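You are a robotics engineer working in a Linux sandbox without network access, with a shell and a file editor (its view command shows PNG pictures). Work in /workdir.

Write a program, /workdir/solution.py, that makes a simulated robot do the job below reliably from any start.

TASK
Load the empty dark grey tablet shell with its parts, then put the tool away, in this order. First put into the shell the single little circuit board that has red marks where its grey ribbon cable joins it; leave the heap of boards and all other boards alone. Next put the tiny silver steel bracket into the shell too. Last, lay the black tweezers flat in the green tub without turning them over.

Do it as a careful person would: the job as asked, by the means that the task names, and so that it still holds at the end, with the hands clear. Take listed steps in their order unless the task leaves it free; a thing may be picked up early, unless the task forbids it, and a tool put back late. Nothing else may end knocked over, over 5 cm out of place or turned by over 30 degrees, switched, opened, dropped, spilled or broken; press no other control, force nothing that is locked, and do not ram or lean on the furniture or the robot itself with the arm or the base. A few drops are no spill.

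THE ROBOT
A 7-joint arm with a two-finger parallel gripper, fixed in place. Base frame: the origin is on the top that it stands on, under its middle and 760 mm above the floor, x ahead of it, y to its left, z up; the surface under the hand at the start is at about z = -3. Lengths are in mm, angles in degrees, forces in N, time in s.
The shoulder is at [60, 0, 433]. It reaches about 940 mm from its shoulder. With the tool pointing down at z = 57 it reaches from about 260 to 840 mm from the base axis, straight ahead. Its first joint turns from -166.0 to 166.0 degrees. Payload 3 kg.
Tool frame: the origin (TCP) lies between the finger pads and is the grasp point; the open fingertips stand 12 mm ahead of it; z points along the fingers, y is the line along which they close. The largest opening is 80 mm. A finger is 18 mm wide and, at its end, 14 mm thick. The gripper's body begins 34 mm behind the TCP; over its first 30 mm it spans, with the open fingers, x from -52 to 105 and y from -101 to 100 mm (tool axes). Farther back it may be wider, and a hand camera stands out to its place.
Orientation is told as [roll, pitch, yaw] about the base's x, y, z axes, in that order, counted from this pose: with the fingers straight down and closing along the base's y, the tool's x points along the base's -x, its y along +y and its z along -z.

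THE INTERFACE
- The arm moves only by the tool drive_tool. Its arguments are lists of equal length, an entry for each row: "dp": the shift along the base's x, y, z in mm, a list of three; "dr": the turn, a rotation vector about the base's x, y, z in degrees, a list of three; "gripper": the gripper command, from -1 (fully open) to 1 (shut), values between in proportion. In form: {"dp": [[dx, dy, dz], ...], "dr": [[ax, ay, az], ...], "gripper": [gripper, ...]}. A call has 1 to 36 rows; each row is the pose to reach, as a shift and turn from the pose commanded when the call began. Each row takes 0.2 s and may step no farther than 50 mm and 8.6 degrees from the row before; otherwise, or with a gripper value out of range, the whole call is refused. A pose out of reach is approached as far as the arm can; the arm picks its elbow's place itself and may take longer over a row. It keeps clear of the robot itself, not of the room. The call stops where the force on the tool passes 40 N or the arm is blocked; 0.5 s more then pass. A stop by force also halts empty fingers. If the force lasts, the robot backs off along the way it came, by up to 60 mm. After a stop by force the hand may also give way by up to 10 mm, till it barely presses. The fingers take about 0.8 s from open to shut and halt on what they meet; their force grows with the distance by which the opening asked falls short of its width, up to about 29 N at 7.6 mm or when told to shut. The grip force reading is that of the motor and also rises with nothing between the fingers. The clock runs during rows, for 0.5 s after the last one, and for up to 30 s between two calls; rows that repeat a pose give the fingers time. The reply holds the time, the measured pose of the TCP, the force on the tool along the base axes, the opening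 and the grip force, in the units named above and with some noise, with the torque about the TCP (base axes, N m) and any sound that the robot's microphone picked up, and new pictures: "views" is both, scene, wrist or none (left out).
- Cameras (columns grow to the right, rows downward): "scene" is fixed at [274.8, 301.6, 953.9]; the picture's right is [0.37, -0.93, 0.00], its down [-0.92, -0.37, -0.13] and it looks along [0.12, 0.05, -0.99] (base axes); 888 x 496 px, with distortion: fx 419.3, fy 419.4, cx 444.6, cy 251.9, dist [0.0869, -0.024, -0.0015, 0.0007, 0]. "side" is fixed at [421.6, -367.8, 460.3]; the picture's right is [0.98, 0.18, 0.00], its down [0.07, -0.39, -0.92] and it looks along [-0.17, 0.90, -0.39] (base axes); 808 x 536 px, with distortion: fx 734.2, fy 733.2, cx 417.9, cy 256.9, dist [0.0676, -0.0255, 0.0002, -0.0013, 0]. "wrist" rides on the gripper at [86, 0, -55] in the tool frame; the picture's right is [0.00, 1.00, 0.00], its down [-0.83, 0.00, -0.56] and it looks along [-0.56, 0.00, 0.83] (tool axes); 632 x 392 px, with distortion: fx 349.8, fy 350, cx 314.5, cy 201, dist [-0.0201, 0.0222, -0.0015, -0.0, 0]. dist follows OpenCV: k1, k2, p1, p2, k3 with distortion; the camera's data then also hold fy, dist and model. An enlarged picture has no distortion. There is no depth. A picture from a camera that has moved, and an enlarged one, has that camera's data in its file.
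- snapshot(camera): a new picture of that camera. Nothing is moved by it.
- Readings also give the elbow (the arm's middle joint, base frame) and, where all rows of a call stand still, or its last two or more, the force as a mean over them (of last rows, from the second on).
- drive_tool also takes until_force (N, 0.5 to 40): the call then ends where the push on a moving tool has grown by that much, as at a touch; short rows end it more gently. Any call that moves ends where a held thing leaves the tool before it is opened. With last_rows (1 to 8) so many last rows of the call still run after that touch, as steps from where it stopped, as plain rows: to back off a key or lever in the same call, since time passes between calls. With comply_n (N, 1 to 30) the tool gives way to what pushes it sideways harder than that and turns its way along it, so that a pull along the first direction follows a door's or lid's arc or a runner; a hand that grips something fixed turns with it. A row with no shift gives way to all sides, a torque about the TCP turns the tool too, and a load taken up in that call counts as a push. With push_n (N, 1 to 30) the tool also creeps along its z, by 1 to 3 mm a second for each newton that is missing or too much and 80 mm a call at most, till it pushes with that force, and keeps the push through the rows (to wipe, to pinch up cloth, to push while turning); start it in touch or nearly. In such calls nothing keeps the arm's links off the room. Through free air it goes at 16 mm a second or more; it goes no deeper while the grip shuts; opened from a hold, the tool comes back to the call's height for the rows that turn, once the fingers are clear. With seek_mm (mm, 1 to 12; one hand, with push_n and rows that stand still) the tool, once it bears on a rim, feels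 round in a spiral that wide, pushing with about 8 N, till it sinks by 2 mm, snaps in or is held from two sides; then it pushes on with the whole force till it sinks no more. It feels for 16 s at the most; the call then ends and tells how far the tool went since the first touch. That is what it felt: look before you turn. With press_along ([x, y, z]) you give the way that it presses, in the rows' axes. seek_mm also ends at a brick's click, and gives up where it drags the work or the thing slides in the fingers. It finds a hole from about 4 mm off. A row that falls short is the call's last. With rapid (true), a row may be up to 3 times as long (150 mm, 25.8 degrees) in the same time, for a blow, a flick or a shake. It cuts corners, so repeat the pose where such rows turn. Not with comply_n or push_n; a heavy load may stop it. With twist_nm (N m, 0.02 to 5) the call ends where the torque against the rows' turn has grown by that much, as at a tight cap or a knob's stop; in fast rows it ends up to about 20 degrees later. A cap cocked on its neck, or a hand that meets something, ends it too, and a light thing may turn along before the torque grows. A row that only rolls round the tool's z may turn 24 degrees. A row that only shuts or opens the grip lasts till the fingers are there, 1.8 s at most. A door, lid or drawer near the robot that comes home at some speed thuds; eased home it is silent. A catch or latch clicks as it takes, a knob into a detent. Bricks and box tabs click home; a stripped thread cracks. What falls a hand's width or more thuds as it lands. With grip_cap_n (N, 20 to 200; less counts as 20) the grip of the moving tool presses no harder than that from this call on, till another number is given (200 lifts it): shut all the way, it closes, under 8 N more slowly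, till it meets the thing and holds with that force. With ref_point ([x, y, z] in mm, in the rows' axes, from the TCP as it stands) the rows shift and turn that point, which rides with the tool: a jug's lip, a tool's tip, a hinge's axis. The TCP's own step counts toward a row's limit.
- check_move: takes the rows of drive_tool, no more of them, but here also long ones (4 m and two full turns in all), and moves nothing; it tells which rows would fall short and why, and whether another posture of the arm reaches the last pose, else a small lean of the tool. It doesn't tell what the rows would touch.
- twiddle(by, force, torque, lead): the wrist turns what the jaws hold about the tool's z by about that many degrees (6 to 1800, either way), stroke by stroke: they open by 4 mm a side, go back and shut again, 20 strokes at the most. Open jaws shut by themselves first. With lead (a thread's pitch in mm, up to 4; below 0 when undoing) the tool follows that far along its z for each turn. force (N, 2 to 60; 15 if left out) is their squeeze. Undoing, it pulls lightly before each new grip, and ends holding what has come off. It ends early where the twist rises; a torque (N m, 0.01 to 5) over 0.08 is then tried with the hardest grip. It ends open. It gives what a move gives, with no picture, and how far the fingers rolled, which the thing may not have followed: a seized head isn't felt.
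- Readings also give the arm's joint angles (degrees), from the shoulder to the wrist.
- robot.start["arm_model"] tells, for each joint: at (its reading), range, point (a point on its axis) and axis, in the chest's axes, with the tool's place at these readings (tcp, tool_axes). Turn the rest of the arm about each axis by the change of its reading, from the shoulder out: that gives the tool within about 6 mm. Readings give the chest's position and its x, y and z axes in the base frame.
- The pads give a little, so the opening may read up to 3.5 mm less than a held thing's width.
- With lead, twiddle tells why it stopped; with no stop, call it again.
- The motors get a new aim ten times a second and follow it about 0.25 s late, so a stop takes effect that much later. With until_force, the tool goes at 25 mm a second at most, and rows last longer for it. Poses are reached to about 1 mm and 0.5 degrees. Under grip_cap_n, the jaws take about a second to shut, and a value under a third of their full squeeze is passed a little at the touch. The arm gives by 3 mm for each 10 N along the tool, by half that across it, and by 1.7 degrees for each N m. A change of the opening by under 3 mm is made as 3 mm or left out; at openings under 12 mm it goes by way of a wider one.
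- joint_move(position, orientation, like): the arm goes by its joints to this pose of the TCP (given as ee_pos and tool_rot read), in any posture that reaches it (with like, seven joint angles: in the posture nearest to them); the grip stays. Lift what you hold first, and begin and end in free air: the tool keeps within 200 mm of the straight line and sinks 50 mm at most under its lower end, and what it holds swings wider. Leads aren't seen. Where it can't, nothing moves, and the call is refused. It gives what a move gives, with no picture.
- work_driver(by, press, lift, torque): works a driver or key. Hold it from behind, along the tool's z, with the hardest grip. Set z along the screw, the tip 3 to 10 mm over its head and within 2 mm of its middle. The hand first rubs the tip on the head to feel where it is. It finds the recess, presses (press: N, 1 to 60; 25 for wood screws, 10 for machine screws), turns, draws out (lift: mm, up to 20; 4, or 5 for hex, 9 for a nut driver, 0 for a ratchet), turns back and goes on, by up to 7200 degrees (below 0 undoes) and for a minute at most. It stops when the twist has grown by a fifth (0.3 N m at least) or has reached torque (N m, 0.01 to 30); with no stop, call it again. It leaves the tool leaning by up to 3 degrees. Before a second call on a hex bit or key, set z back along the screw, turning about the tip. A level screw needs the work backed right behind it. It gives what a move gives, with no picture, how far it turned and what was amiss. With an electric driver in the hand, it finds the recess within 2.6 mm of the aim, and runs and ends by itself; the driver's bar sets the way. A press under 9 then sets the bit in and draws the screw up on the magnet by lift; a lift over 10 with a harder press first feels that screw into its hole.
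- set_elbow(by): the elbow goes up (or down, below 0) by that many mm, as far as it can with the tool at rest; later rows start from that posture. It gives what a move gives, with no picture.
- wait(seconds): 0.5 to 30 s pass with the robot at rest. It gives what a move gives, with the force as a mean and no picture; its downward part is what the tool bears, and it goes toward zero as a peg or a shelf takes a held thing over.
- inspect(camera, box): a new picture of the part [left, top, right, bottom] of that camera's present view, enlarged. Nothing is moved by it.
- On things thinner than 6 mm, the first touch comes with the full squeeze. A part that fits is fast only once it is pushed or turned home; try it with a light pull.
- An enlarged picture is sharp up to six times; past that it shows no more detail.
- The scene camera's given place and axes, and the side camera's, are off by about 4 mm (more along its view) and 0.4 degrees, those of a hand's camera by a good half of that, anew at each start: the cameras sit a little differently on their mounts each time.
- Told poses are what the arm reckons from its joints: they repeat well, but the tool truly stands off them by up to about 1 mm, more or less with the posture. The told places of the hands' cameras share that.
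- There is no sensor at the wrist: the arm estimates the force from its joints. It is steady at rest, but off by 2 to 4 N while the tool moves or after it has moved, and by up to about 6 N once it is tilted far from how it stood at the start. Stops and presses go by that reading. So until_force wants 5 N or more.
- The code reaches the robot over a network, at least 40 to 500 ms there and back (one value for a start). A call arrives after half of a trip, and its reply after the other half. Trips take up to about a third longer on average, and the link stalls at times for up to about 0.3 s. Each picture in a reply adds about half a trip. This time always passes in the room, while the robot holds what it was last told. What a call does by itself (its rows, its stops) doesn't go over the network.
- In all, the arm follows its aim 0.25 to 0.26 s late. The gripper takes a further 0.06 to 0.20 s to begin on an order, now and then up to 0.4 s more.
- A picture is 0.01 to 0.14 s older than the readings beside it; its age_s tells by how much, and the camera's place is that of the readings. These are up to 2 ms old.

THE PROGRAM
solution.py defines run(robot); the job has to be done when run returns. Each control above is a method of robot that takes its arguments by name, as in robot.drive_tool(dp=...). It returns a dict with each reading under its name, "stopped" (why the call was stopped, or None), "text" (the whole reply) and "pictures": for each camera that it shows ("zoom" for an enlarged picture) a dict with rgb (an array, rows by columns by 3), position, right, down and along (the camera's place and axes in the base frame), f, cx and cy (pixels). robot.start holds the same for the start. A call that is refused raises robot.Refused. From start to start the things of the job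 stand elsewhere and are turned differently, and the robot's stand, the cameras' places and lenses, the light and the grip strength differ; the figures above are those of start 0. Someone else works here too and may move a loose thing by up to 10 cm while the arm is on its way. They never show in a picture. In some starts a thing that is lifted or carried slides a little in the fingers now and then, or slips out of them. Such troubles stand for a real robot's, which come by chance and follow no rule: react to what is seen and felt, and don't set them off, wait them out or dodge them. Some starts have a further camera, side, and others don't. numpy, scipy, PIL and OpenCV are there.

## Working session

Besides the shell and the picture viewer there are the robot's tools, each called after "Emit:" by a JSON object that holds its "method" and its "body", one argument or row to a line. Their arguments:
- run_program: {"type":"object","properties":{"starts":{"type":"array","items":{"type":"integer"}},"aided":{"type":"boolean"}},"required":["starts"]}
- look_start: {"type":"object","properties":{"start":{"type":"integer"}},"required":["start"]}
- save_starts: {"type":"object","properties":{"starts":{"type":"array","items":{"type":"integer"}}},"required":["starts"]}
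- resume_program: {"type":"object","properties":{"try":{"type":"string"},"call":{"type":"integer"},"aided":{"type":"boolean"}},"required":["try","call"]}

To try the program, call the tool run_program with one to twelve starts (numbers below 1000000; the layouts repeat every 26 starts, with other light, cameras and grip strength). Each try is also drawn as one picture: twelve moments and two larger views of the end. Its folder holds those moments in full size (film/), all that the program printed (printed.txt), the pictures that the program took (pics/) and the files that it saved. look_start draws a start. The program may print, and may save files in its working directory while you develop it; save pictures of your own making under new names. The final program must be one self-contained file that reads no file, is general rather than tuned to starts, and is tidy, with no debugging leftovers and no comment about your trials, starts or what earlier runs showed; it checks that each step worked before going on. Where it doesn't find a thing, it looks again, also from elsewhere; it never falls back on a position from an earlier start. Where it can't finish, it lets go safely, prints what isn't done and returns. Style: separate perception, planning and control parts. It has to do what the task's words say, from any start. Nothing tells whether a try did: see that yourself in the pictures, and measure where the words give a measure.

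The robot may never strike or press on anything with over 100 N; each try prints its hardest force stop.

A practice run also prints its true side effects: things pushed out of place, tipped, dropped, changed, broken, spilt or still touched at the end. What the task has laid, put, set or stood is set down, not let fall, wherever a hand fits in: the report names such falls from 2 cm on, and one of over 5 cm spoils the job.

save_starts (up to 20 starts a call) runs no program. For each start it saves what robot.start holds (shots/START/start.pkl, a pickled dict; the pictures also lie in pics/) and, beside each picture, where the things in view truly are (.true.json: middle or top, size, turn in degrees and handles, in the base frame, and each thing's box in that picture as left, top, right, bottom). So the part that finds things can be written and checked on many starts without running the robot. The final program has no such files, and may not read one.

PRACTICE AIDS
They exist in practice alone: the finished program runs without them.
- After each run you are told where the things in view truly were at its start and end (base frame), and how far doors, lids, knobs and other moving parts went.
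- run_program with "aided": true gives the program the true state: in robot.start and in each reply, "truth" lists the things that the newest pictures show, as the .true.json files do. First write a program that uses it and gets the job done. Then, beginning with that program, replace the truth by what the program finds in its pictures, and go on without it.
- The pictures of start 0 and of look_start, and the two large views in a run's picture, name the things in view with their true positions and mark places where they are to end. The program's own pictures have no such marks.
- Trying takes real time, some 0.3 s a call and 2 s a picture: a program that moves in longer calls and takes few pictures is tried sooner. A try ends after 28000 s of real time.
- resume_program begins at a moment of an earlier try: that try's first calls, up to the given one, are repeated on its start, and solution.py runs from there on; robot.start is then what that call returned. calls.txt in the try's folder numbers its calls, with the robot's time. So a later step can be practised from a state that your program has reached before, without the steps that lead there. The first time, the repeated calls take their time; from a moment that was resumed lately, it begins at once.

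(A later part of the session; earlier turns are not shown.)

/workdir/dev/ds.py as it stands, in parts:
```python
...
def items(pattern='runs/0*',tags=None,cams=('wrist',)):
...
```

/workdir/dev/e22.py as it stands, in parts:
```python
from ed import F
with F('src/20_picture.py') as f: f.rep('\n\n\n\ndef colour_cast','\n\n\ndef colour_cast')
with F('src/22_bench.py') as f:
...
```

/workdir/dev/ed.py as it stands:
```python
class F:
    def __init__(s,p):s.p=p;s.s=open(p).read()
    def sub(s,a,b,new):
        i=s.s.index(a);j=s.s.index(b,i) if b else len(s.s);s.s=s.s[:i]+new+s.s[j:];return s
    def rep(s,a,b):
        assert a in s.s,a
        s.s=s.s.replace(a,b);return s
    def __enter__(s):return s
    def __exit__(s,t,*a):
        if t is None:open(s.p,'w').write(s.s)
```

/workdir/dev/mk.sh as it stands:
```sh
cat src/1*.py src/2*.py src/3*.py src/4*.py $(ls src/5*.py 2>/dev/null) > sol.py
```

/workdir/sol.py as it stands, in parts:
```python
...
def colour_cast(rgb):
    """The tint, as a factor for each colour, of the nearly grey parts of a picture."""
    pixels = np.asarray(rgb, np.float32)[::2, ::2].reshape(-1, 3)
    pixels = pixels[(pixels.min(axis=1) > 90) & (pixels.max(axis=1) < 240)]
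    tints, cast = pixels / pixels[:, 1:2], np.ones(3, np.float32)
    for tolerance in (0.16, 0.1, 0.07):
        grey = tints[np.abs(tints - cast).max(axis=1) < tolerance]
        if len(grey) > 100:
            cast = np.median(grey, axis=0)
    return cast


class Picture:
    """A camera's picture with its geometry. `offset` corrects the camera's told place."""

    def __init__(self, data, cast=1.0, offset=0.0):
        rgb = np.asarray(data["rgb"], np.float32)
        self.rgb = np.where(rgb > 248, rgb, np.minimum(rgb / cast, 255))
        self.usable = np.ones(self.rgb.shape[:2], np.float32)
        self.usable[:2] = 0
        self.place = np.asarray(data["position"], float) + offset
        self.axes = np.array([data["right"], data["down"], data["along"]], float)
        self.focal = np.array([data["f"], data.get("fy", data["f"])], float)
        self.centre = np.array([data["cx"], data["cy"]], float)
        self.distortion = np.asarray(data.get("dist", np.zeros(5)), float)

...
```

```bash
cd /workdir && cat src/21_find.py
```

```text
def ramp(values, zero, one):
    return np.clip((values - zero) / (one - zero), 0, 1)


class Cues:
    """What each cell of a view from above looks like. Colours are told as shares from 0 to 1."""

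    def __init__(self, rgb, shown, cell):
        self.shown, self.cell = shown, cell
        red, self.light, blue = np.log(rgb + 8).transpose(2, 0, 1).copy()
        self.over_red, self.over_blue = self.light - red, self.light - blue     # the lead of green

    @cached_property
    def neutral(self):
        return ramp(np.abs(self.over_red), 0.18, 0.09) * ramp(np.abs(self.over_blue + 0.04), 0.24, 0.14)

    @cached_property
    def dark_grey(self):
        return self.neutral * ramp(self.light, 5.2, 5.0) * ramp(self.light, 3.5, 4.0)

    @cached_property
    def cream(self):
        return ramp(self.light, 4.9, 5.15) * ramp(self.over_red, 0.12, 0.06) * (1 - self.yellow)

    @cached_property
    def leaf_green(self):
        """The green of the tub and the sponge, as against the bluish green of the mat and the belt."""
        hue = ramp(self.over_blue - self.over_red / 2, -0.03, 0.04) * ramp(self.over_red, 0.1, 0.2)
        return hue * ramp(self.over_blue, 0.14, 0.22) * ramp(self.light, 3.6, 4.0)

    @cached_property
    def yellow(self):
        return ramp(self.over_blue, 0.3, 0.5) * ramp(np.abs(self.over_red + 0.1), 0.3, 0.2)

    @cached_property
    def red(self):
        return ramp(self.over_red + np.maximum(self.over_blue, 0), -0.05, -0.35)

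    @cached_property
    def edge(self):
        size = 2 * max(1, round(1.5 / self.cell)) + 1
        layers = cv2.GaussianBlur(np.dstack([self.light, 2 * self.over_red, 2 * self.over_blue]), (3, 3), 0.7)
        steps = cv2.morphologyEx(layers, cv2.MORPH_GRADIENT, np.ones((size, size))).max(axis=2)
        return ramp(steps, 0.15, 0.6)

    @cached_property
    def open_ground(self):
        """Green or light: what the tweezers can be seen against."""
        return np.maximum(ramp(self.over_red, 0.06, 0.14) * ramp(self.light, 3.7, 4.0), ramp(self.light, 4.7, 4.9))

    @cached_property
    def steel(self):
        return np.minimum(self.light, 5.3) - np.clip(self.over_red, 0, 0.5) - np.clip(self.over_blue, 0, 0.4)

    @cached_property
    def black(self):
        glare = ramp(self.light, 4.7, 5.1)
        return -np.minimum(self.light, 5.0) - 1.5 * np.clip(self.over_red, 0, 0.3) - 0.3 * glare

    @cached_property
    def drab(self):
        """Neither green nor bright."""
        return -2 * np.clip(self.over_red, 0, 0.3) - 0.3 * self.light - 0.6 * ramp(self.light, 4.7, 5.1)


class Boxes:
    """Means of a cue over a box, for a thing with the given turn at each spot of a square grid."""

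    def __init__(self, cues, yaw, spots):
        self.cues, self.cell, self.spots = cues, cues.cell, spots
        self.middle = len(cues.shown) // 2
        self.turn = cv2.getRotationMatrix2D((self.middle, self.middle), yaw, 1)
        self.turned, self.means = {}, {}

    def _sum(self, cue, size):
        if cue not in self.turned:
            layer = getattr(self.cues, cue) * self.cues.shown
            self.turned[cue] = cv2.warpAffine(layer, self.turn, layer.shape)
        return cv2.blur(self.turned[cue], size, anchor=(0, 0))

    def __call__(self, cue, x, y, unseen=np.nan):
        """The box spans x and y in the thing's axes; `unseen` stands in where the picture lacks it."""
        size = tuple(max(1, round(abs(high - low) / self.cell)) for low, high in (x, y))
        key = (cue, size, unseen)
        if key not in self.means:
            share = self._sum("shown", size)
            self.means[key] = np.where(share > 0.5, self._sum(cue, size) / (share + 1e-6), np.float32(unseen))
        left, top = (self.middle - self.spots + round((sum(span) / self.cell - cells + 1) / 2)
                     for span, cells in zip((x, y), size))
        return self.means[key][top:top + 2 * self.spots + 1, left:left + 2 * self.spots + 1]


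def borders(kind, inner, outer, share=0.8):
    """Strips along the four sides of a thing, between two distances from its outline."""
    a, b = SIZE[kind][0] / 2, SIZE[kind][1] / 2
    return ([((s * (a + inner), s * (a + outer)), (-share * b, share * b)) for s in (1, -1)]
            + [((-share * a, share * a), (s * (b + inner), s * (b + outer))) for s in (1, -1)])


def mean(maps):
    maps = list(maps)
    return sum(maps) / len(maps)


def rate_slab(box, kind, colour, beyond):
    """High where a colour fills the thing's outline, ends there in edges and is absent beyond it."""
    fill = mean(box(colour, *strip, unseen=0.5) for strip in borders(kind, -SIZE[kind][1] / 3, 0))
    spills = np.array([box(colour, *strip, unseen=0.4) for strip in borders(kind, *beyond)])
    edges = mean(box("edge", *strip, unseen=0.2) for strip in borders(kind, -2, 1))
    return (fill - 0.6 * spills.mean(axis=0) - 0.4 * spills.max(axis=0)) * (0.4 + 0.6 * edges)


def rate_shell(box):
    return rate_slab(box, SHELL, "dark_grey", (0, 16))


def rate_tub(box):
    return rate_slab(box, TUB, "leaf_green", (15, 45))


def rate_sponge(box):
    return rate_slab(box, SPONGE, "leaf_green", (0, 14))


def rate_shaker(box):
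    fill = np.minimum(box("neutral", (-52, 52), (-18, 18)), box("neutral", (-18, 18), (-52, 52)))
    light = box("light", (-38, 38), (-38, 38))
    spill = mean(box("neutral", *strip, unseen=0.3) * ramp(box("light", *strip, unseen=0) - light, 0.5, 0.2)
                 for strip in borders(SHAKER, 0, 30, share=0.5))
    return (fill - spill) * ramp(light, 4.9, 4.7) * ramp(box("edge", (-32, 32), (-32, 32)), 0, 0.2)


def rate_console(box):
    x, y = STOP_BUTTON
    collar, button = (box(colour, (x - r, x + r), (y - r, y + r)) for colour, r in (("yellow", 25), ("red", 50)))
    display = 1 - box("cream", (32, 88), (18, 46), unseen=0.5)
    top = mean(box("cream", *strip, unseen=0.6) for strip in borders(CONSOLE, -14, 0))
    return np.tanh(4 * collar) * ramp(button, 0.01, 0.05) * display * top


BOARD_PADS = [((-12, -2.5), (15.2, 21.5)), ((5.3, 12), (15.6, 21.5)), ((-13, -6.2), (-4.2, 4.2)),
              ((-0.7, 5.5), (-7.5, 7.5)), ((-11.7, 1.1), (-21.5, -15.2)), ((3.5, 12), (-21.4, -15.8))]
BOARD_GAPS = [((-4.5, 5), (8, 15)), ((-4.5, 5), (-15, -8)), ((-6, -1), (-8, 8)),
              ((-13, -5), (4.5, 8)), ((-13, -5), (-8, -4.5))]
BACK_PADS = [(x, (side * near, side * far)) for side in (1, -1)
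             for x, near, far in (((-11, -3), 13, 19), ((4, 11), 9.5, 16), ((-12, -6), 0, 4.5), ((14, 30), 0, 3))]
BACK_GAPS = [(x, (side * near, side * far)) for side in (1, -1)
             for x, near, far in (((-2, 3), 8, 19), ((-4, 12), 0, 4.5), ((-12, -8), 6, 11))]


def pad_contrast(box, cue, pads, gaps):
    dark = mean(box(cue, *gap) for gap in gaps)
    steps = np.tanh([1.2 * (box(cue, *pad) - dark) for pad in pads])
    return (steps.mean(axis=0) + steps.min(axis=0)) / 2


def lies_alone(box):
    """Tells a single board from one of the heap."""
    return ramp(mean(box("edge", *strip, unseen=0.3) for strip in borders(BOARD, 4, 30, share=1.5)), 0.6, 0.35)


def rate_board(box):
    """Light pads on a dark base, with red marks along the ribbon's side."""
    marks = np.minimum(box("red", (6, 11), (0, 15)), box("red", (5, 10), (-14, 0)))
    marks = marks - box("red", (-13, 2), (-22, 22))
    pads = np.maximum(pad_contrast(box, "light", BOARD_PADS, BOARD_GAPS) + 0.3, 0)
    return pads * np.tanh(4 * marks) * lies_alone(box)


def rate_board_back(box):
    """Four corner pads, a comb of pins and the ribbon's root, on a dark base that is not green."""
    not_green = ramp(box("over_red", (-12, 12), (-20, 20)), 0.2, 0.03)
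    return pad_contrast(box, "steel", BACK_PADS, BACK_GAPS) * not_green * lies_alone(box)


def rate_bracket(box):
    """An even, colourless bar that stands out from what lies beside it on all sides."""
    halves = [(-12.5, 0), (0, 12.5)]
    inside = [box("steel", half, (-3.5, 3.5)) for half in halves]
    steps = np.array([bar - box("steel", x, y) for bar, half, end in zip(inside, halves, (-1, 1))
                      for x, y in ((half, (4.5, 8)), (half, (-8, -4.5)), ((13 * end, 17 * end), (-3.5, 3.5)))])
    hidden = np.isnan(steps)
    steps = np.tanh(1.5 * np.where(hidden, np.nansum(steps, axis=0) / 6, steps))
    on_white = mean(box("cream", *strip) for strip in borders(BRACKET, 3, 12)) > 0.9
    steps *= np.where(on_white, -2, 1)
    colourless = box("neutral", (-11, 11), (-2.5, 2.5))
    return (steps.mean(axis=0) + steps.min(axis=0)) / 2 * colourless * (hidden.sum(axis=0) <= 2)


def rate_bracket_end(box):
    """One end of the bar stands out on green; the other may merge with white foam or with glare."""
    free, merged = (box("steel", half, (-3, 3)) for half in ((1, 12), (-12, -1)))
    around = [((6, 13), (4.5, 7)), ((6, 13), (-7, -4.5)), ((13.5, 17), (-3.5, 3.5))]
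    step = np.min([free - box("steel", *strip) for strip in around], axis=0)
    on_green = ramp(mean(box("over_red", *strip) for strip in around), 0.03, 0.12)
    even = ramp(np.abs(free - merged), 0.4, 0.15) * box("neutral", (-11, 11), (-2.5, 2.5))
    return np.tanh(2 * step) * on_green * even


def rate_tweezers(box, cue="black"):
    """A dark line on open ground that does not go on beyond its two ends."""
    def ridge(start):
        line, *flanks = (box(cue, (start, start + 20), y) for y in ((-2.5, 2.5), (4.5, 9.5), (-9.5, -4.5)))
        return np.tanh(4 * (line - np.fmax(*flanks)))

    parts = np.array([ridge(start) for start in range(-60, 60, 20)])
    beyond = np.fmax(np.fmax(ridge(-86), ridge(66)), 0)
    ground = np.fmin(box("open_ground", (-60, 60), (5, 15)), box("open_ground", (-60, 60), (-15, -5)))
    return (0.8 * parts.mean(axis=0) + 0.2 * parts.min(axis=0) - 0.6 * beyond) * ramp(ground, 0.3, 0.8)


def rate_tweezers_flank(box):
    """Tweezers on their side shine, so that they stand out by colour rather than by darkness."""
    return rate_tweezers(box, "drab")


class Closeup:
    """A fine view from above in a thing's own axes, against which drawings of the thing are matched."""

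    def __init__(self, picture, thing, half_size, cell):
        self.thing, self.cell = thing, cell
        self.plane = thing.z + PATTERNS[thing.kind].height
        own = np.dstack(np.meshgrid(*(np.arange(-half, half + cell / 2, cell) for half in half_size)))
        self.corner = own[0, 0]
        self.cues = Cues(*picture.sample(thing.to_base(own), self.plane), cell)

    def draw(self, shapes, stroke):
        drawing = np.zeros(np.multiply(self.cues.shown.shape, 3), np.uint8)
        for shape in shapes:
            pixels = [np.round((shape - self.corner) / self.cell * 3 + 1).astype(np.int32)]
            cv2.fillPoly(drawing, pixels, 1)
            cv2.polylines(drawing, pixels, True, 1, stroke)
        return cv2.GaussianBlur(drawing.astype(np.float32), (0, 0), 3)[1::3, 1::3]

    def detail(self, layer):
        """The layer without its slow changes, such as glare."""
        shown = self.cues.shown
        around = ndimage.gaussian_filter(layer * shown, 4) / (ndimage.gaussian_filter(shown, 4) + 1e-6)
        rest = (layer - around) * shown
        return np.tanh(rest / (2 * rest.std() + 1e-6))

    def ridges(self, layer):
        """What stands out of the layer as a narrow line along the thing."""
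        return np.tanh(2 * (layer - ndimage.median_filter(layer, (51, 1), mode="nearest"))) * self.cues.shown

    def match(self, seen, drawing, turns, play):
        """The thing, shifted and turned to where its drawing fits best; the score tells how well."""
        fits, cells = [], round(play / self.cell)
        for turn in turns:
            likeness = cv2.matchTemplate(seen, drawing(turn)[cells:-cells, cells:-cells], cv2.TM_CCOEFF_NORMED)
            _, score, _, spot = cv2.minMaxLoc(likeness)
            xy = self.thing.to_base((np.array(spot) - cells) * self.cell)
            fits.append(replace(self.thing, xy=xy, yaw=self.thing.yaw + turn, score=score))
        return max(fits, key=lambda fit: fit.score)


def confirm_slab(picture, thing):
    """The near side shows in the colour of the top and draws the fit towards the camera; this undoes that."""
    slope = (thing.xy - picture.place[:2]) / (picture.place[2] - SIZE[thing.kind][2])
    return replace(thing, xy=thing.xy + 4.5 * slope)


def confirm_board_back(picture, thing):
    """Matches the pads' shapes, which tells the board's true turn."""
    view = Closeup(picture, thing, (16.8, 24.8), 0.8)
    pads = [grid(x, y)[[0, 1, 3, 2]] for x, y in BACK_PADS]

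    def drawing(turn):
        return view.detail(view.draw([pad @ spin(turn).T for pad in pads], 1))

    return view.match(view.detail(view.cues.light), drawing, np.arange(-6, 7, 2), 2.4)


def confirm_bracket(picture, thing, left_out=0.0):
    """Matches the sharp outline, which tells the bracket from a lamp's reflection or a corner of foam."""
    view = Closeup(picture, thing, (20, 11), 0.35)
    view.cues.shown[:, :round(left_out / view.cell)] = 0

    def drawing(turn):
        return view.detail(view.draw([Thing(BRACKET, np.zeros(2), turn).outline()], 1))

    fit = view.match(view.detail(view.cues.steel), drawing, np.arange(-6, 7), 3)
    return replace(fit, score=fit.score * ramp(thing.score, -1.2, 0.6))


def confirm_bracket_end(picture, thing):
    return confirm_bracket(picture, thing, left_out=22.0)


LEG_PROFILE = np.array([[-60, 2.3], [-38, 3.2], [-10, 4.4], [10, 4.4], [60, 0.6]])
LEG = np.vstack([LEG_PROFILE, LEG_PROFILE[::-1] * [1, -1]])
EITHER_WAY = grid([0, 180], np.arange(-2, 2.1, 0.5)).sum(axis=1)


def ends_free(picture, tweezers):
    """Near one unless a dark band runs on from either end, as it does in a gap or a seam."""
    cues = Closeup(picture, tweezers, (96, 14), 1).cues
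    ground = cues.open_ground * cues.shown
    band = (1 - ground[12:-12].min(axis=0)) * ground[:6].max(axis=0) * ground[-6:].max(axis=0)
    return ramp(max(band[:28].mean(), band[-28:].mean()), 1.7, 0.6)


def confirm_tweezers_flank(picture, thing):
    """Matches the outline of the upper leg."""
    view = Closeup(picture, thing, (90, 22.5), 0.5)
    fit = view.match(view.ridges(view.cues.drab), lambda turn: view.draw([LEG @ spin(turn).T], 5), EITHER_WAY, 8)
    cues = Closeup(picture, fit, (50, 8), 1).cues
    on_green, not_yellow = (cues.over_red[[0, -1]] > 0.08).all(axis=0).mean(), 1 - cues.yellow[6:-6].mean()
    trust = ramp(thing.score, -0.6, 0.6) * ramp(on_green, -1.5, 0.5) * not_yellow
    return replace(fit, score=fit.score * trust * ends_free(picture, fit))


def confirm_tweezers(picture, thing):
    """Matches the silhouette of the two legs, which tells the tips from the tail and tweezers from a seam."""
    view = Closeup(picture, thing, (90, 22.5), 0.5)
    x, rise = LEG[:, 0], LEG[:, 1:]
    spread = np.interp(x, [-38, 60], [0.5, 3.0])

    def drawing(turn):
        legs = [np.column_stack([x, side * spread]) @ spin(turn).T for side in (-1, 1)]
        parallax = rise / (picture.place[2] - view.plane)
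        return view.draw([leg + (leg - thing.to_own(picture.place[:2])) * parallax for leg in legs], 5)

    fit = view.match(view.ridges(view.cues.black), drawing, EITHER_WAY, 8)
    cues = Closeup(picture, fit, (50, 8), 1).cues
    light, green, _ = flanks = np.array([cues.light, 2 * cues.over_red, 2 * cues.over_blue])[:, [0, -1]]
    alike = ramp(np.ptp(flanks, axis=1).max(axis=0), 0.6, 0.25) * ramp(green.min(axis=0), 0, 0.3)
    at_brink = 0.35 * ramp(light.max(axis=0), 4.7, 4.9) * ramp(green.max(axis=0), 0.1, 0.3)
    shadow = np.median(cues.over_red[5:-5].min(axis=0) - 0.3 * green.mean(axis=0))      # keeps the ground's hue
    trust = ramp(thing.score, -0.6, 0.6) * ramp(np.maximum(alike, at_brink).mean(), -1.2, 0.5)
    return replace(fit, score=fit.score * trust * ramp(shadow, 0.3, -0.03) * ends_free(picture, fit))


def shows_floor(picture, berth, home):
    """Whether the ground around a berth has the colour of the shell's or the tub's floor."""
    cues = Closeup(picture, berth, np.array(SIZE[berth.kind][:2]) / 2 + 15, 2).cues
    floor = cues.dark_grey if home == SHELL else cues.leaf_green
    return (floor * cues.shown).sum() >= 0.55 * cues.shown.sum()


@dataclass(frozen=True)
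class Pattern:
    """How a kind of thing is found. It is seen in a plane at `height` and judged within `extent` of its
    middle; `levels` are the search's cell sizes and angle steps, from coarse to fine. It is looked for on
    the bench and on its `supports`."""
    kind: str
    rate: Callable
    height: float
    extent: float
    period: float
    levels: tuple
    enough: float
    confirm: Callable = lambda picture, thing: thing
    supports: tuple = ()


PATTERNS = {pattern.kind: pattern for pattern in (
    Pattern(BOARD, rate_board, 2.0, 58, 360, ((1.5, 10), (0.8, 3), (0.4, 1)), 0.6, supports=(SPONGE, SHELL)),
    Pattern(BRACKET, rate_bracket, 1.0, 27, 180, ((1.3, 12), (0.7, 4)), 0.55, confirm_bracket, (SPONGE, SHELL)),
    Pattern(TWEEZERS, rate_tweezers, 4.5, 86, 180, ((1.7, 3), (0.9, 1)), 0.6, confirm_tweezers, (TUB,)),
    Pattern(SHELL, rate_shell, 8.0, 150, 180, ((6, 6), (2.5, 2), (1.2, 0.7)), 0.45, confirm_slab),
    Pattern(TUB, rate_tub, 35.0, 140, 180, ((5, 6), (2.5, 2), (1.2, 0.7)), 0.55),
    Pattern(SPONGE, rate_sponge, 32.0, 66, 180, ((3.5, 10), (1.5, 3), (0.8, 1)), 0.35, confirm_slab),
    Pattern(SHAKER, rate_shaker, 25.0, 100, 90, ((2.5, 45), (2, 45)), 0.6),
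    Pattern(CONSOLE, rate_console, 58.0, 130, 360, ((6, 8), (3, 2.5)), 0.4),
)}
FALLEN = {                     # face down, partly on the white foam, on their side
    BOARD: replace(PATTERNS[BOARD], rate=rate_board_back, confirm=confirm_board_back, enough=0.5,
                   levels=((1.3, 10), (0.8, 3))),
    BRACKET: replace(PATTERNS[BRACKET], rate=rate_bracket_end, confirm=confirm_bracket_end, enough=0.64,
                     period=360, supports=()),
    TWEEZERS: replace(PATTERNS[TWEEZERS], rate=rate_tweezers_flank, confirm=confirm_tweezers_flank, enough=0.65,
                      height=2.5),
}
PLAIN_GROUND_BONUS = 0.15      # for parts on the sponge, in the shell or in the tub, where nothing resembles them


def best_first(things):
    return sorted(things, key=lambda thing: -thing.score)


def best_spots(picture, pattern, guess, radius, yaws, cell, count):
    """For each turn, the best few places for the thing within a radius around the guess; best first."""
    spots = int(np.ceil(radius / cell))
    cells = spots + int(pattern.extent / cell) + 3
    around = np.dstack(np.meshgrid(*[np.arange(-cells, cells + 1)] * 2)) * cell
    cues = Cues(*picture.sample(guess.xy + around, guess.z + pattern.height), cell)
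    outside = np.hypot(*(np.indices((2 * spots + 1,) * 2) - spots)) > spots + 0.5
    found = []
    for yaw in yaws:
        scores = np.nan_to_num(pattern.rate(Boxes(cues, float(yaw), spots)), nan=-1).astype(np.float32)
        scores[outside] = -1
        for _ in range(count):
            _, score, _, spot = cv2.minMaxLoc(scores)
            xy = guess.xy + spin(yaw) @ (np.array(spot) - spots) * cell
            found.append(replace(guess, xy=xy, yaw=float(yaw), score=score))
            cv2.circle(scores, spot, int(pattern.extent / 2 / cell), -1, -1)
    return best_first(found)


def sightings(picture, pattern, middle, radius, z, plausible):
    """The likeliest places of a thing that rests at height z within a radius around a spot; best first."""
    cell, step = pattern.levels[0]
    guess, distinct = Thing(pattern.kind, np.asarray(middle, float), 0.0, z), []
    for thing in best_spots(picture, pattern, guess, radius, np.arange(0, pattern.period, step), cell, 3):
        if (thing.score > 0.05 and plausible(thing)
                and all(thing.shift_from(other) > SIZE[thing.kind][0] / 3 for other in distinct)):
            distinct.append(thing)
    found = distinct[:6]
    for (wider, _), (cell, step) in itertools.pairwise(pattern.levels):
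        found = [best_spots(picture, pattern, thing, 3 * wider, thing.yaw + step * np.arange(-3, 4), cell, 1)[0]
                 for thing in found]
    return best_first(pattern.confirm(picture, thing) for thing in found)
```

```bash
cd /workdir && cat src/40_control.py
```

```text
# ======================================================================================
# Control
# ======================================================================================

FULLY_OPEN = 80.0
MAX_ROWS = 36
ELBOW_DRIFT = 20.0                            # of the third joint
BRISK, CAREFUL, GENTLE, SLOW, CREEP = 40.0, 22.0, 8.0, 5.0, 0.6      # mm for each row
TOUCH_FORCE, GUARD_FORCE, HAUL_FORCE = 5.5, 9.0, 15.0
FIRM_GRIP = 17.0
OVERSHOOT = 14.0                              # how far below the expected ground it is felt for
SHELL_GAP = 2.0                               # how far above the shell's floor a part is let go
SPONGE_DEPTH, SPONGE_FORCE = 4.5, 12.0        # the tips dent the sponge, for a deep grip


class Mishap(Exception):
    """A step went wrong in a way that calls for a fresh look and another attempt."""


class Impasse(Exception):
    """A step can't be done."""


class Arm:
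    """Moves the hand and the fingers and keeps the newest readings."""

    def __init__(self, robot):
        self.robot = robot
        self.reading = robot.start
        self.opening = FULLY_OPEN

    @property
    def pose(self):
        roll, pitch, yaw = self.reading["tool_rot"]
        return Pose(np.array(self.reading["ee_pos"], float), yaw, pitch, roll)

    @property
    def width(self):
        return self.reading["width"]

    @property
    def joints(self):
        return np.array(self.reading["joint angles"], float)

    def _drive(self, poses, openings, **options):
        """Runs the rows; returns why they were stopped, or None."""
        now = self.pose
        try:
            self.reading = self.robot.drive_tool(
                dp=[(pose.at - now.at).tolist() for pose in poses],
                dr=[(pose.turn * now.turn.inv()).as_rotvec(degrees=True).tolist() for pose in poses],
                gripper=[float(1 - 2 * opening / FULLY_OPEN) for opening in openings], **options)
        except self.robot.Refused as refusal:
            raise Mishap(f"a move was refused ({refusal})") from refusal
        return self.reading["stopped"]

    def _follow(self, goals, step, **options):
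        path = []
        for goal in goals:
            path += plan_path(path[-1] if path else self.pose, goal, step)
        for first in range(0, len(path), MAX_ROWS):
            rows = path[first:first + MAX_ROWS]
            stopped = self._drive(rows, [self.opening] * len(rows), **options)
            if stopped and "left the tool" in stopped:
                raise Mishap("it slipped")
            if stopped:
                return stopped
        return None

    def _repose(self, pose, joints):
        """Goes to the pose in the posture nearest to these joint angles; returns why it was stopped, or None."""
        self.reading = self.robot.joint_move(
            position=pose.at.tolist(), orientation=[float(pose.roll), float(pose.pitch), float(pose.yaw)],
            like=[float(angle) for angle in joints])
        return self.reading["stopped"]

    def limber_up(self):
        """Turns the last joint to the middle of its range and rights the elbow, whatever the first posture."""
        pose, turn = self.pose, self.joints[6] + WRIST_MIDDLE
        rows = [replace(pose, yaw=pose.yaw + share * turn) for share in np.linspace(0, 1, 2 + int(abs(turn) / 7))]
        self._drive(rows, [self.opening] * len(rows))
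        self.right_elbow()

    def right_elbow(self):
        """Brings an elbow that has drifted aside back up, so that no joint runs into its stop."""
        if abs(self.joints[2]) < ELBOW_DRIFT:
            return
        with contextlib.suppress(self.robot.Refused):
            self.reading = self.robot.set_elbow(by=200)
            like = [azimuth(self.pose.at), *(self.joints[1:] * [np.cos(np.radians(self.joints[2])), 0, 1, 0, 1, 1])]
            self._repose(self.pose, like)

    def come_round(self):
        """Frees an arm that is caught behind the overhead camera's pole."""
        start = self.robot.start
        camera = np.array(start["pictures"]["scene"]["position"])
        with contextlib.suppress(self.robot.Refused):
            for joints in plan_way_round(self.joints, self.pose.at, camera):
                if self._repose(pose_for(start["arm_model"], joints).shifted(start["chest position"]), joints):
                    raise Mishap("something is in the arm's way")

    def move(self, *goals, step=BRISK):
        """Goes through the poses in free air."""
        stopped = self._follow(goals, step)
        if stopped:
            raise Mishap(stopped)

    def check_at(self, pose, tolerance=6.0):
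        if distance(self.pose.at, pose.at) > tolerance:
            raise Mishap("the arm fell short")

    def travel(self, goal, height, step=BRISK):
        """Goes to the pose, crossing over no lower than the height."""
        now = self.pose
        way = [pose.at_height(height) for pose in (now, goal) if pose.at[2] < height - 2]
        self.move(*way, goal, step=step)

    def feel(self, goal, step, force):
        """Goes towards the pose until something is touched; tells whether the move ended early."""
        return self._follow([goal], step, until_force=force) is not None

    def work_fingers(self, gently_to, then, contact):
        """Moves the fingers in small steps to one opening, then on to another.

        A hand that leans sideways rises or sinks with them, until they meet the thing at the opening
        `contact`, so that its lower finger stays at one height."""
        count = max(1, int(abs(gently_to - self.width) / 3.2))
        steps = np.clip([*np.linspace(self.width, gently_to, count + 1)[1:], then, then, then], 0, FULLY_OPEN)
        rise = (np.maximum(steps, contact) - max(self.width, contact)) / 2
        rise *= abs(np.sin(np.radians(self.pose.roll)))
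        self.opening = then
        poses = [self.pose.raised(by) for by in rise]
        if self._drive(poses, steps):
            self._drive(poses[-3:], steps[-3:])

    def pinch(self, grasp):
        """Comes down around the thing and shuts the fingers on it."""
        thing, pose, width, shut = grasp.thing, grasp.pose, grasp.hold.width, grasp.hold.shut
        self.opening = grasp.hold.opening
        self.move(pose.raised(45), pose.raised(42), step=CAREFUL)
        self.check_at(pose.raised(42))
        if self.feel(pose.raised(4), SLOW, GUARD_FORCE):
            self.draw_off()
            raise Mishap("something is in the fingers' way")
        if thing.kind not in PARTS:
            self.move(pose, step=SLOW)
        elif thing.z == FLOOR[SPONGE]:
            self.move(pose.raised(0.3), step=SLOW)
            self.work_fingers(width + 2.5, width + 2.5, width)
            self.feel(pose.raised(-SPONGE_DEPTH), 1.5, SPONGE_FORCE)
        else:
            self.feel(pose.raised(-OVERSHOOT), CREEP, TOUCH_FORCE)
            self.move(self.pose.raised(0.5))
        self.work_fingers(max(width - 3, shut), shut, width)
        if thing.kind in PARTS and shut < EMPTY < self.width and self.reading["grasp_force"] < FIRM_GRIP:
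            self.work_fingers(self.width + 6, 0, FULLY_OPEN)

    def haul(self, grasp, release):
        """Slides the pinched thing over the bench and lets go of it."""
        relief = min(1.0, SIZE[grasp.thing.kind][2] / 9)
        try:
            self.feel(release.pose.raised(self.pose.at[2] - grasp.pose.at[2] + relief), SLOW, HAUL_FORCE)
        finally:
            self.unhand(grasp.hold)

    def still_holds(self):
        self.reading = self.robot.wait(seconds=1)
        return self.width > EMPTY

    def lower(self, release):
        """Brings the held thing down to the ground. The light shell is not pressed on, lest it slide."""
        pose, in_shell = release.pose, release.thing.z == FLOOR[SHELL]
        if self.width <= EMPTY:
            raise Mishap("it slipped")
        if self.feel(pose.raised(6), SLOW, GUARD_FORCE) and self.pose.at[2] > pose.at[2] + 25:
            raise Mishap("something is in the way")
        if self.feel(pose.raised(SHELL_GAP if in_shell else -OVERSHOOT), CREEP, TOUCH_FORCE):
            self.move(self.pose.raised(1))

    def unhand(self, hold):
        """Opens the fingers a little and draws them up off the thing."""
        opening = hold.width + 2 * RELEASE_GAP
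        self.work_fingers(opening, opening, hold.width)
        self.draw_off()

    def draw_off(self):
        self.move(self.pose.raised(15), step=SLOW)
        self.move(self.pose.raised(35), step=CAREFUL)
        self.opening = FULLY_OPEN
```

```bash
cd /workdir && cat src/50_job.py
```

```text
class Eyes:
    """Takes pictures and frees them of each camera's tint and of the wrist camera's mounting error."""

    def __init__(self, robot, arm):
        self.robot, self.arm = robot, arm
        wrist = robot.start["pictures"]["wrist"]
        self.cast = colour_cast(wrist["rgb"])
        self.mount_error = find_mount_error(wrist, arm.pose, arm.width)

    def overview(self):
        data = self.robot.snapshot(camera="scene")["pictures"]["scene"]
        return Picture(data, colour_cast(data["rgb"]))

    def look(self):
        pose = self.arm.pose
        data = self.robot.snapshot(camera="wrist")["pictures"]["wrist"]
        picture = Picture(data, self.cast, pose.turn.apply(self.mount_error))
        for finger in on_fingers(FINGER_HULL, pose, self.arm.width):
            picture.hide(finger)
        return picture


# ======================================================================================
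# The job
# ======================================================================================

STEPS = ((BOARD, SHELL), (BRACKET, SHELL), (TWEEZERS, TUB))
ATTEMPTS = 12
HOVER, CLEAR_HEIGHT, WIDE_HEIGHT, SURVEY_HEIGHT = 75.0, 135.0, 220.0, 270.0


class Job:
    """Looks, plans and acts, one attempt at a time."""

    def __init__(self, robot):
        self.arm = Arm(robot)
        self.eyes = Eyes(robot, self.arm)
        self.bench = Bench(self.eyes.overview())
        self.held, self.misses, self.hauled = None, [], set()
        self.tweezers_toppled = False

    def begin(self):
        """Brings the hand over the bench."""
        pose = plan_view(self.bench.guess(SHELL), WIDE_HEIGHT, 0)
        self.arm.limber_up()
        with contextlib.suppress(Mishap):
            self.arm.travel(pose, WIDE_HEIGHT)
        if distance(self.arm.pose.at, pose.at) > STRAY / 2:
            self.arm.come_round()

    def view(self, thing, height, quarter_turns=0):
        pose = plan_view(thing, height, quarter_turns)
        self.arm.travel(pose, min(height, WIDE_HEIGHT))
        if thing.score > 0:                     # a mere sweep makes do with any pose
            self.arm.check_at(pose, STRAY)
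        if height >= WIDE_HEIGHT:
            self.arm.right_elbow()
        return self.eyes.look()

    def leads(self, kind):
        """Where the thing may be: its last place, then whatever looks like it in a sweep of the bench."""
        last = self.bench.guess(kind)
        if last.score > 0:
            yield last
        for xy in plan_sweep(last.xy, self.bench.middle):
            picture = self.view(Thing(kind, xy, 0.0), SURVEY_HEIGHT)
            if kind in (BOARD, BRACKET):
                self.bench.spot(picture, SPONGE, xy, 2 * STRAY)
            yield from self.bench.candidates(picture, kind, xy, 2 * STRAY)[:2]

    def examine(self, lead, first_side, detours=2):
        """The thing as seen from near by, or None. Looks from up to three sides, and follows it if it has moved."""
        height = CLEAR_HEIGHT if lead.kind in PARTS else WIDE_HEIGHT
        for quarter_turns in np.roll((0, 1, -1), -first_side):
            thing = self.bench.update(self.view(lead, height, quarter_turns), lead)
            if thing and distance(thing.xy, lead.xy) > STRAY / 3:
                thing = self.examine(thing, first_side, detours - 1) if detours else None
            if thing:
                return thing
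        return None

    def locate(self, kind, first_side=0):
        for lead in self.leads(kind):
            thing = self.examine(lead, first_side)
            if thing:
                return thing
        raise Impasse(f"no sight of the {kind}")

    def approach(self, grasp):
        """Hovers over the thing. For a part, a last look makes sure that it is still there and trims the grasp."""
        planned = grasp.thing
        self.arm.travel(grasp.pose.raised(HOVER), CLEAR_HEIGHT)
        seen = planned.kind in PARTS and self.bench.spot(self.eyes.look(), planned.kind, planned.xy, STRAY)
        if not seen:
            return grasp
        if planned.kind == TWEEZERS:            # from straight above, their thin ends can't be made out
            seen = replace(seen, xy=seen.to_base([seen.to_own(planned.xy)[0], 0]))
        if seen.shift_from(planned) > 8:
            raise Mishap("it has moved")
        return grasp.following(seen)

    def haul(self, thing):
        """Slides a thing into better reach if that can be done, in each way once at most."""
        for planner in SLIDES.get(thing.kind, ()):
            plan = None if (thing.kind, planner) in self.hauled else planner(thing, self.bench.others(thing.kind))
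            if plan:
                grasp, release = self.approach(plan[0]), plan[1]
                self.arm.pinch(grasp)
                self.hauled.add((thing.kind, planner))
                self.bench.shift(thing, release.thing.xy - thing.xy)
                self.arm.haul(grasp, release)
                return True
        return False

    def take(self, part, container):
        """Pinches the part or, for want of a good grasp, slides something into better reach instead."""
        arm, others = self.arm, self.bench.others(part.kind)
        grasp = plan_transfer(part, berths(part.kind, container, others), others, self.misses)
        if grasp is None:
            if not (self.haul(self.bench.support(part) or part) or self.haul(container)):
                self.hauled = {haul for haul in self.hauled if haul[0] != part.kind}
                raise Mishap("there is no way to take it")
        elif grasp.cost <= AWKWARD or not self.haul(part):
            grasp = self.approach(grasp)
            self.misses.append(grasp.pose)
            arm.pinch(grasp)
            if not grasp.hold.fits(arm.width):
                arm.unhand(grasp.hold)
                raise Mishap("the fingers missed it")
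            self.held, self.misses = grasp, []
            if part.kind == TWEEZERS:           # upright ones are squeezed shut
                self.tweezers_toppled = arm.width > grasp.hold.width

    def deliver(self, home):
        """Carries the held thing to its home and sets it down there."""
        grasp, arm = self.held, self.arm
        kind = grasp.thing.kind
        others = self.bench.others(kind)
        release = plan_release(grasp, berths(kind, self.bench.known[home], others), others)
        if release is None:
            self.put_back()
            raise Mishap(f"the {home} can't be reached with this grip")
        self.carry(release)
        picture = self.eyes.look()
        picture.hide(arm.pose.turn.apply(hanging(grasp)) + arm.pose.at)
        if not shows_floor(picture, release.thing, home):
            raise Mishap(f"the {home} has moved")
        self.set_down(release)

    def carry(self, release):
        path = plan_carry(self.arm.pose, self.held, release, self.bench.others(release.thing.kind))
        self.arm.move(self.arm.pose.raised(9), step=SLOW)
        self.arm.move(*path, step=GENTLE if release.thing.kind == TWEEZERS else CAREFUL)
        self.arm.check_at(path[-1])

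    def set_down(self, release):
        self.arm.lower(release)
        self.held, self.bench.known[release.thing.kind] = None, replace(release.thing, score=1.0)
        self.arm.unhand(release.hold)

    def put_back(self):
        if self.held:
            self.carry(self.held)
            self.set_down(self.held)

    def take_stock(self):
        """After a mishap: notes where a thing that is no longer in the fingers was lost."""
        if self.held and not self.arm.still_holds():
            lost, self.held = self.held, None
            self.bench.lose(lost.thing.kind, self.arm.pose.at[:2])
            self.arm.unhand(lost.hold)

    def put(self, kind, home):
        """Works until the thing is seen lying in its home; if it can't be made to lie neatly, then just within."""
        if kind == TWEEZERS:                    # the arm may have hidden their side of the bench before
            self.bench.survey(self.eyes.overview(), [CONSOLE, TWEEZERS])
        mishaps = 0
        for attempts_left in range(ATTEMPTS, 0, -1):
            try:
                self.take_stock()
                container = self.locate(home)
                if not self.held:
                    part = self.locate(kind, mishaps)
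                    if lies_in(part, container) or (attempts_left < 3 and container.covers(part.xy, -12)):
                        return
                    self.take(part, container)
                if self.held:
                    self.deliver(home)
            except Mishap as mishap:
                mishaps += 1
                print(f"Another attempt for the {kind}: {mishap}")
        raise Impasse(f"too many attempts for the {kind}")

    def withdraw(self):
        if self.held:
            self.arm.feel(self.arm.pose.at_height(0), SLOW, TOUCH_FORCE)
            self.arm.unhand(self.held.hold)
        self.arm.move(self.arm.pose.at_height(WIDE_HEIGHT))

    def finish(self):
        """Leaves the hand empty and clear of everything."""
        for step in (self.take_stock, self.put_back, self.take_stock, self.withdraw):
            with contextlib.suppress(Mishap):
                step()


def run(robot):
    job, done = Job(robot), set()
    try:
        job.begin()
        for step in STEPS + STEPS[:-1]:         # the second round checks that the earlier steps still hold
            done.discard(step)
            job.put(*step)
            done.add(step)
    except (Impasse, Mishap) as trouble:
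        print(f"Stopping: {trouble}.")
    job.finish()
    if job.tweezers_toppled:
        print("The tweezers have fallen onto their side.")
        done.discard((TWEEZERS, TUB))
    for kind, home in STEPS:
        print(f"{'Done' if (kind, home) in done else 'NOT DONE'}: {kind} into the {home}.")
```

```bash
cd /workdir && cat > dev/casts.py <<'EOF'
import glob, sys, numpy as np, cv2
from PIL import Image
sys.path.insert(0,'.')
import sol
seen={}
for p in sorted(glob.glob('runs/*/pics/000_wrist.png'))+sorted(glob.glob('shots/*/pics/000_wrist.png')):
    s=p.split('/')[1].split('start')[-1]
    seen[int(s)]=p
print(len(seen))
rows=[]
for s,p in sorted(seen.items()):
    w=np.array(Image.open(p).convert('RGB'))
    sp=p.replace('wrist','scene')
    try: sc=np.array(Image.open(sp).convert('RGB'))
    except Exception: sc=None
    cw=sol.colour_cast(w); cs=sol.colour_cast(sc) if sc is not None else np.zeros(3)
    rows.append((s,*cw[[0,2]],*cs[[0,2]]))
rows=np.array(rows)
np.set_printoptions(precision=3,suppress=True,linewidth=200)
print(rows[:,1:].min(0),rows[:,1:].max(0),rows[:,1:].std(0))
ext=np.abs(np.log(np.maximum(rows[:,1:],1e-3))).max(1)
print(rows[np.argsort(-ext)[:15]])
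print(rows[(rows[:,1]==1)&(rows[:,2]==1)])
print(rows[(rows[:,3]==1)&(rows[:,4]==1)])
EOF
python3 dev/casts.py; ls runs/052_start247/pics | head
```

```text
143
[0.888 0.924 0.926 0.929] [1.114 1.156 1.09  1.079] [0.034 0.04  0.028 0.029]
[[ 133.       0.943    1.156    1.041    1.   ]
 [ 214.       0.888    1.074    0.964    1.008]
 [  37.       1.114    0.961    1.014    1.039]
 [1016.       0.948    1.11     1.007    1.015]
 [  14.       1.109    0.924    1.039    0.974]
 [1003.       0.981    1.098    1.019    1.026]
 [ 100.       1.009    1.097    0.986    1.041]
 [ 231.       0.989    1.03     1.09     0.971]
 [ 225.       1.087    0.929    1.044    0.938]
 [ 215.       0.963    0.941    1.081    0.929]
 [ 240.       0.995    1.037    0.926    1.079]
 [ 235.       1.061    0.948    1.08     0.969]
 [1017.       0.99     1.079    0.967    1.032]
 [ 228.       0.993    1.078    1.043    1.04 ]
 [  11.       0.954    0.996    0.957    1.077]]
[[247.      1.      1.      1.005   0.977]]
[]
000_scene.json
000_scene.png
000_side.json
000_side.png
000_wrist.json
000_wrist.png
001_scene.json
001_scene.png
006_wrist.json
006_wrist.png
```

View /workdir/runs/052_start247/pics/000_wrist.png

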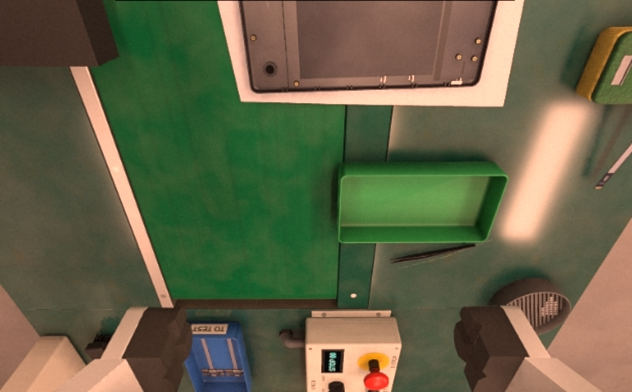

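```bash
cd /workdir && cat > dev/casts2.py <<'EOF'
import glob, sys, numpy as np, cv2
from PIL import Image
sys.path.insert(0,'.')
import final_v2 as old
def new(rgb):
    pixels = np.asarray(rgb, np.float32)[::2, ::2].reshape(-1, 3)
    pixels = pixels[pixels.max(axis=1) < 240] + 1e-3
    lightness = pixels.min(axis=1)
    tints = pixels / pixels[:, 1:2]
    cast = np.median(tints[lightness >= np.percentile(lightness, 95)], axis=0)
    for tolerance in (0.16, 0.1, 0.07):
        grey = tints[(lightness > 90) & (np.abs(tints / cast - 1).max(axis=1) < tolerance)]
        if len(grey) > 100:
            cast = np.median(grey, axis=0)
    return cast
seen={}
for p in sorted(glob.glob('runs/*/pics/000_wrist.png'))+sorted(glob.glob('shots/*/pics/000_wrist.png')):
    s=p.split('/')[1].split('start')[-1]
    seen[int(s)]=p
np.set_printoptions(precision=3,suppress=True,linewidth=200)
rng=np.random.default_rng(0)
for cam in ('wrist','scene'):
    rows=[];syn=[]
    for s,p in sorted(seen.items()):
        w=np.array(Image.open(p.replace('wrist',cam)).convert('RGB'))
        a,b=old.colour_cast(w),new(w)
        rows.append((s,np.abs(a-b).max(),*a[[0,2]],*b[[0,2]]))
        for k in range(4):
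            g=np.exp(rng.uniform(-0.2,0.2,3))*np.exp(rng.uniform(-0.3,0.2))
            w2=np.clip(w*g,0,255).astype(np.uint8)
            w2[(w.min(axis=2)>250)]=255
            c=new(w2)/(g/g[1])
            syn.append((s,np.abs(c/b-1).max(),*g))
    rows=np.array(rows);syn=np.array(syn)
    print(cam);print(rows[np.argsort(-rows[:,1])[:8]])
    print(np.percentile(syn[:,1],[50,90,99,100]));print(syn[np.argsort(-syn[:,1])[:6]])
EOF
python3 dev/casts2.py
```

```text
wrist
[[  247.        0.361     1.        1.        1.361     0.815]
 [  226.        0.005     0.987     1.021     0.987     1.026]
 [  155.        0.004     1.023     1.004     1.023     1.   ]
 [  227.        0.003     0.929     1.03      0.928     1.034]
 [31417.        0.003     0.969     1.01      0.969     1.013]
 [  100.        0.002     1.009     1.097     1.009     1.095]
 [   43.        0.002     0.962     1.075     0.963     1.073]
 [  228.        0.002     0.993     1.078     0.991     1.078]]
[0.005 0.02  0.059 0.088]
[[ 133.       0.088    0.728    0.773    0.743]
 [ 100.       0.076    0.758    1.05     0.92 ]
 [1017.       0.075    0.663    0.908    0.683]
 [1017.       0.075    0.924    0.743    0.812]
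 [1017.       0.073    0.695    0.854    0.822]
 [ 100.       0.07     0.757    0.855    0.783]]
scene
[[1009.       0.001    1.013    0.964    1.011    0.964]
 [  72.       0.001    1.       1.01     1.       1.011]
 [  19.       0.001    1.007    0.961    1.007    0.962]
 [ 154.       0.001    1.043    0.949    1.043    0.948]
 [ 257.       0.001    1.009    0.978    1.009    0.978]
 [ 211.       0.       1.04     0.975    1.04     0.975]
 [  88.       0.       0.937    1.056    0.937    1.057]
 [ 231.       0.       1.09     0.971    1.089    0.971]]
[0.002 0.006 0.018 0.259]
[[  42.       0.259    1.424    0.99     1.129]
 [ 208.       0.06     1.333    1.093    0.968]
 [ 258.       0.046    1.449    0.992    1.075]
 [ 257.       0.023    1.051    0.907    1.185]
 [1006.       0.019    1.312    1.231    1.275]
 [ 242.       0.019    0.696    0.636    0.679]]
```

```bash
cd /workdir && cp -r src src_bak7 && export PYTHONPATH=$PYTHONPATH:dev && python3 - <<'EOF'
from ed import F
with F('src/20_picture.py') as f:
    f.rep('''    """The tint, as a factor for each colour, of the nearly grey parts of a picture."""
    pixels = np.asarray(rgb, np.float32)[::2, ::2].reshape(-1, 3)
    pixels = pixels[(pixels.min(axis=1) > 90) & (pixels.max(axis=1) < 240)]
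    tints, cast = pixels / pixels[:, 1:2], np.ones(3, np.float32)
    for tolerance in (0.16, 0.1, 0.07):
        grey = tints[np.abs(tints - cast).max(axis=1) < tolerance]
''','''    """A picture's tint, as a factor for each colour. Its palest parts are taken to be white or grey."""
    pixels = np.asarray(rgb, np.float32)[::2, ::2].reshape(-1, 3)
    pixels = pixels[(pixels.min(axis=1) > 0) & (pixels.max(axis=1) < 240)]
    tints, paleness = pixels / pixels[:, 1:2], pixels.min(axis=1)
    cast = np.median(tints[paleness >= np.percentile(paleness, 95)], axis=0)
    for tolerance in (0.16, 0.1, 0.07):
        grey = tints[(paleness > 90) & (np.abs(tints / cast - 1).max(axis=1) < tolerance)]
''')
    f.rep('''        rgb = np.asarray(data["rgb"], np.float32)
        self.rgb = np.where(rgb > 248, rgb, np.minimum(rgb / cast, 255))
''','''        self.rgb = without_cast(np.asarray(data["rgb"], np.float32), cast)
''')
    f.rep('''class Picture:
''','''def without_cast(rgb, cast):
    """The true colours. One that is overexposed counts as no weaker than the other two."""
    true = np.minimum(rgb / cast, 255)
    return np.where(rgb > 248, true.max(axis=2, keepdims=True), true)


class Picture:
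''')
EOF
bash dev/mk.sh; python3 - <<'EOF'
import sys; sys.path.insert(0,'/workdir')
import sol, numpy as np, glob
from PIL import Image
ps=sorted(glob.glob('/workdir/runs/052_start247/pics/*wrist.png'))
w=np.array(Image.open(ps[0]).convert('RGB'))
c=sol.colour_cast(w);print(c)
for (x,y) in ((480,97),(545,165),(380,30),(345,325),(110,370),(620,370),(40,30)):
    print(w[y,x], sol.without_cast(w.astype(np.float32),c)[y,x].round())
ims=[sol.without_cast(np.array(Image.open(p).convert('RGB')).astype(np.float32),c).astype(np.uint8) for p in ps[:4]]
Image.fromarray(np.vstack([np.hstack(ims[:2]),np.hstack(ims[2:])])).save('/tmp/c.png')
EOF
```

```text
[1.3597342 1.        0.8148148]
[255 221 186] [228. 221. 228.]
[255 214 175] [215. 214. 215.]
[131  95  80] [96. 95. 98.]
[178 135 104] [131. 135. 128.]
[218 161 131] [160. 161. 161.]
[180 129 108] [132. 129. 133.]
[71 49 39] [52. 49. 48.]
```

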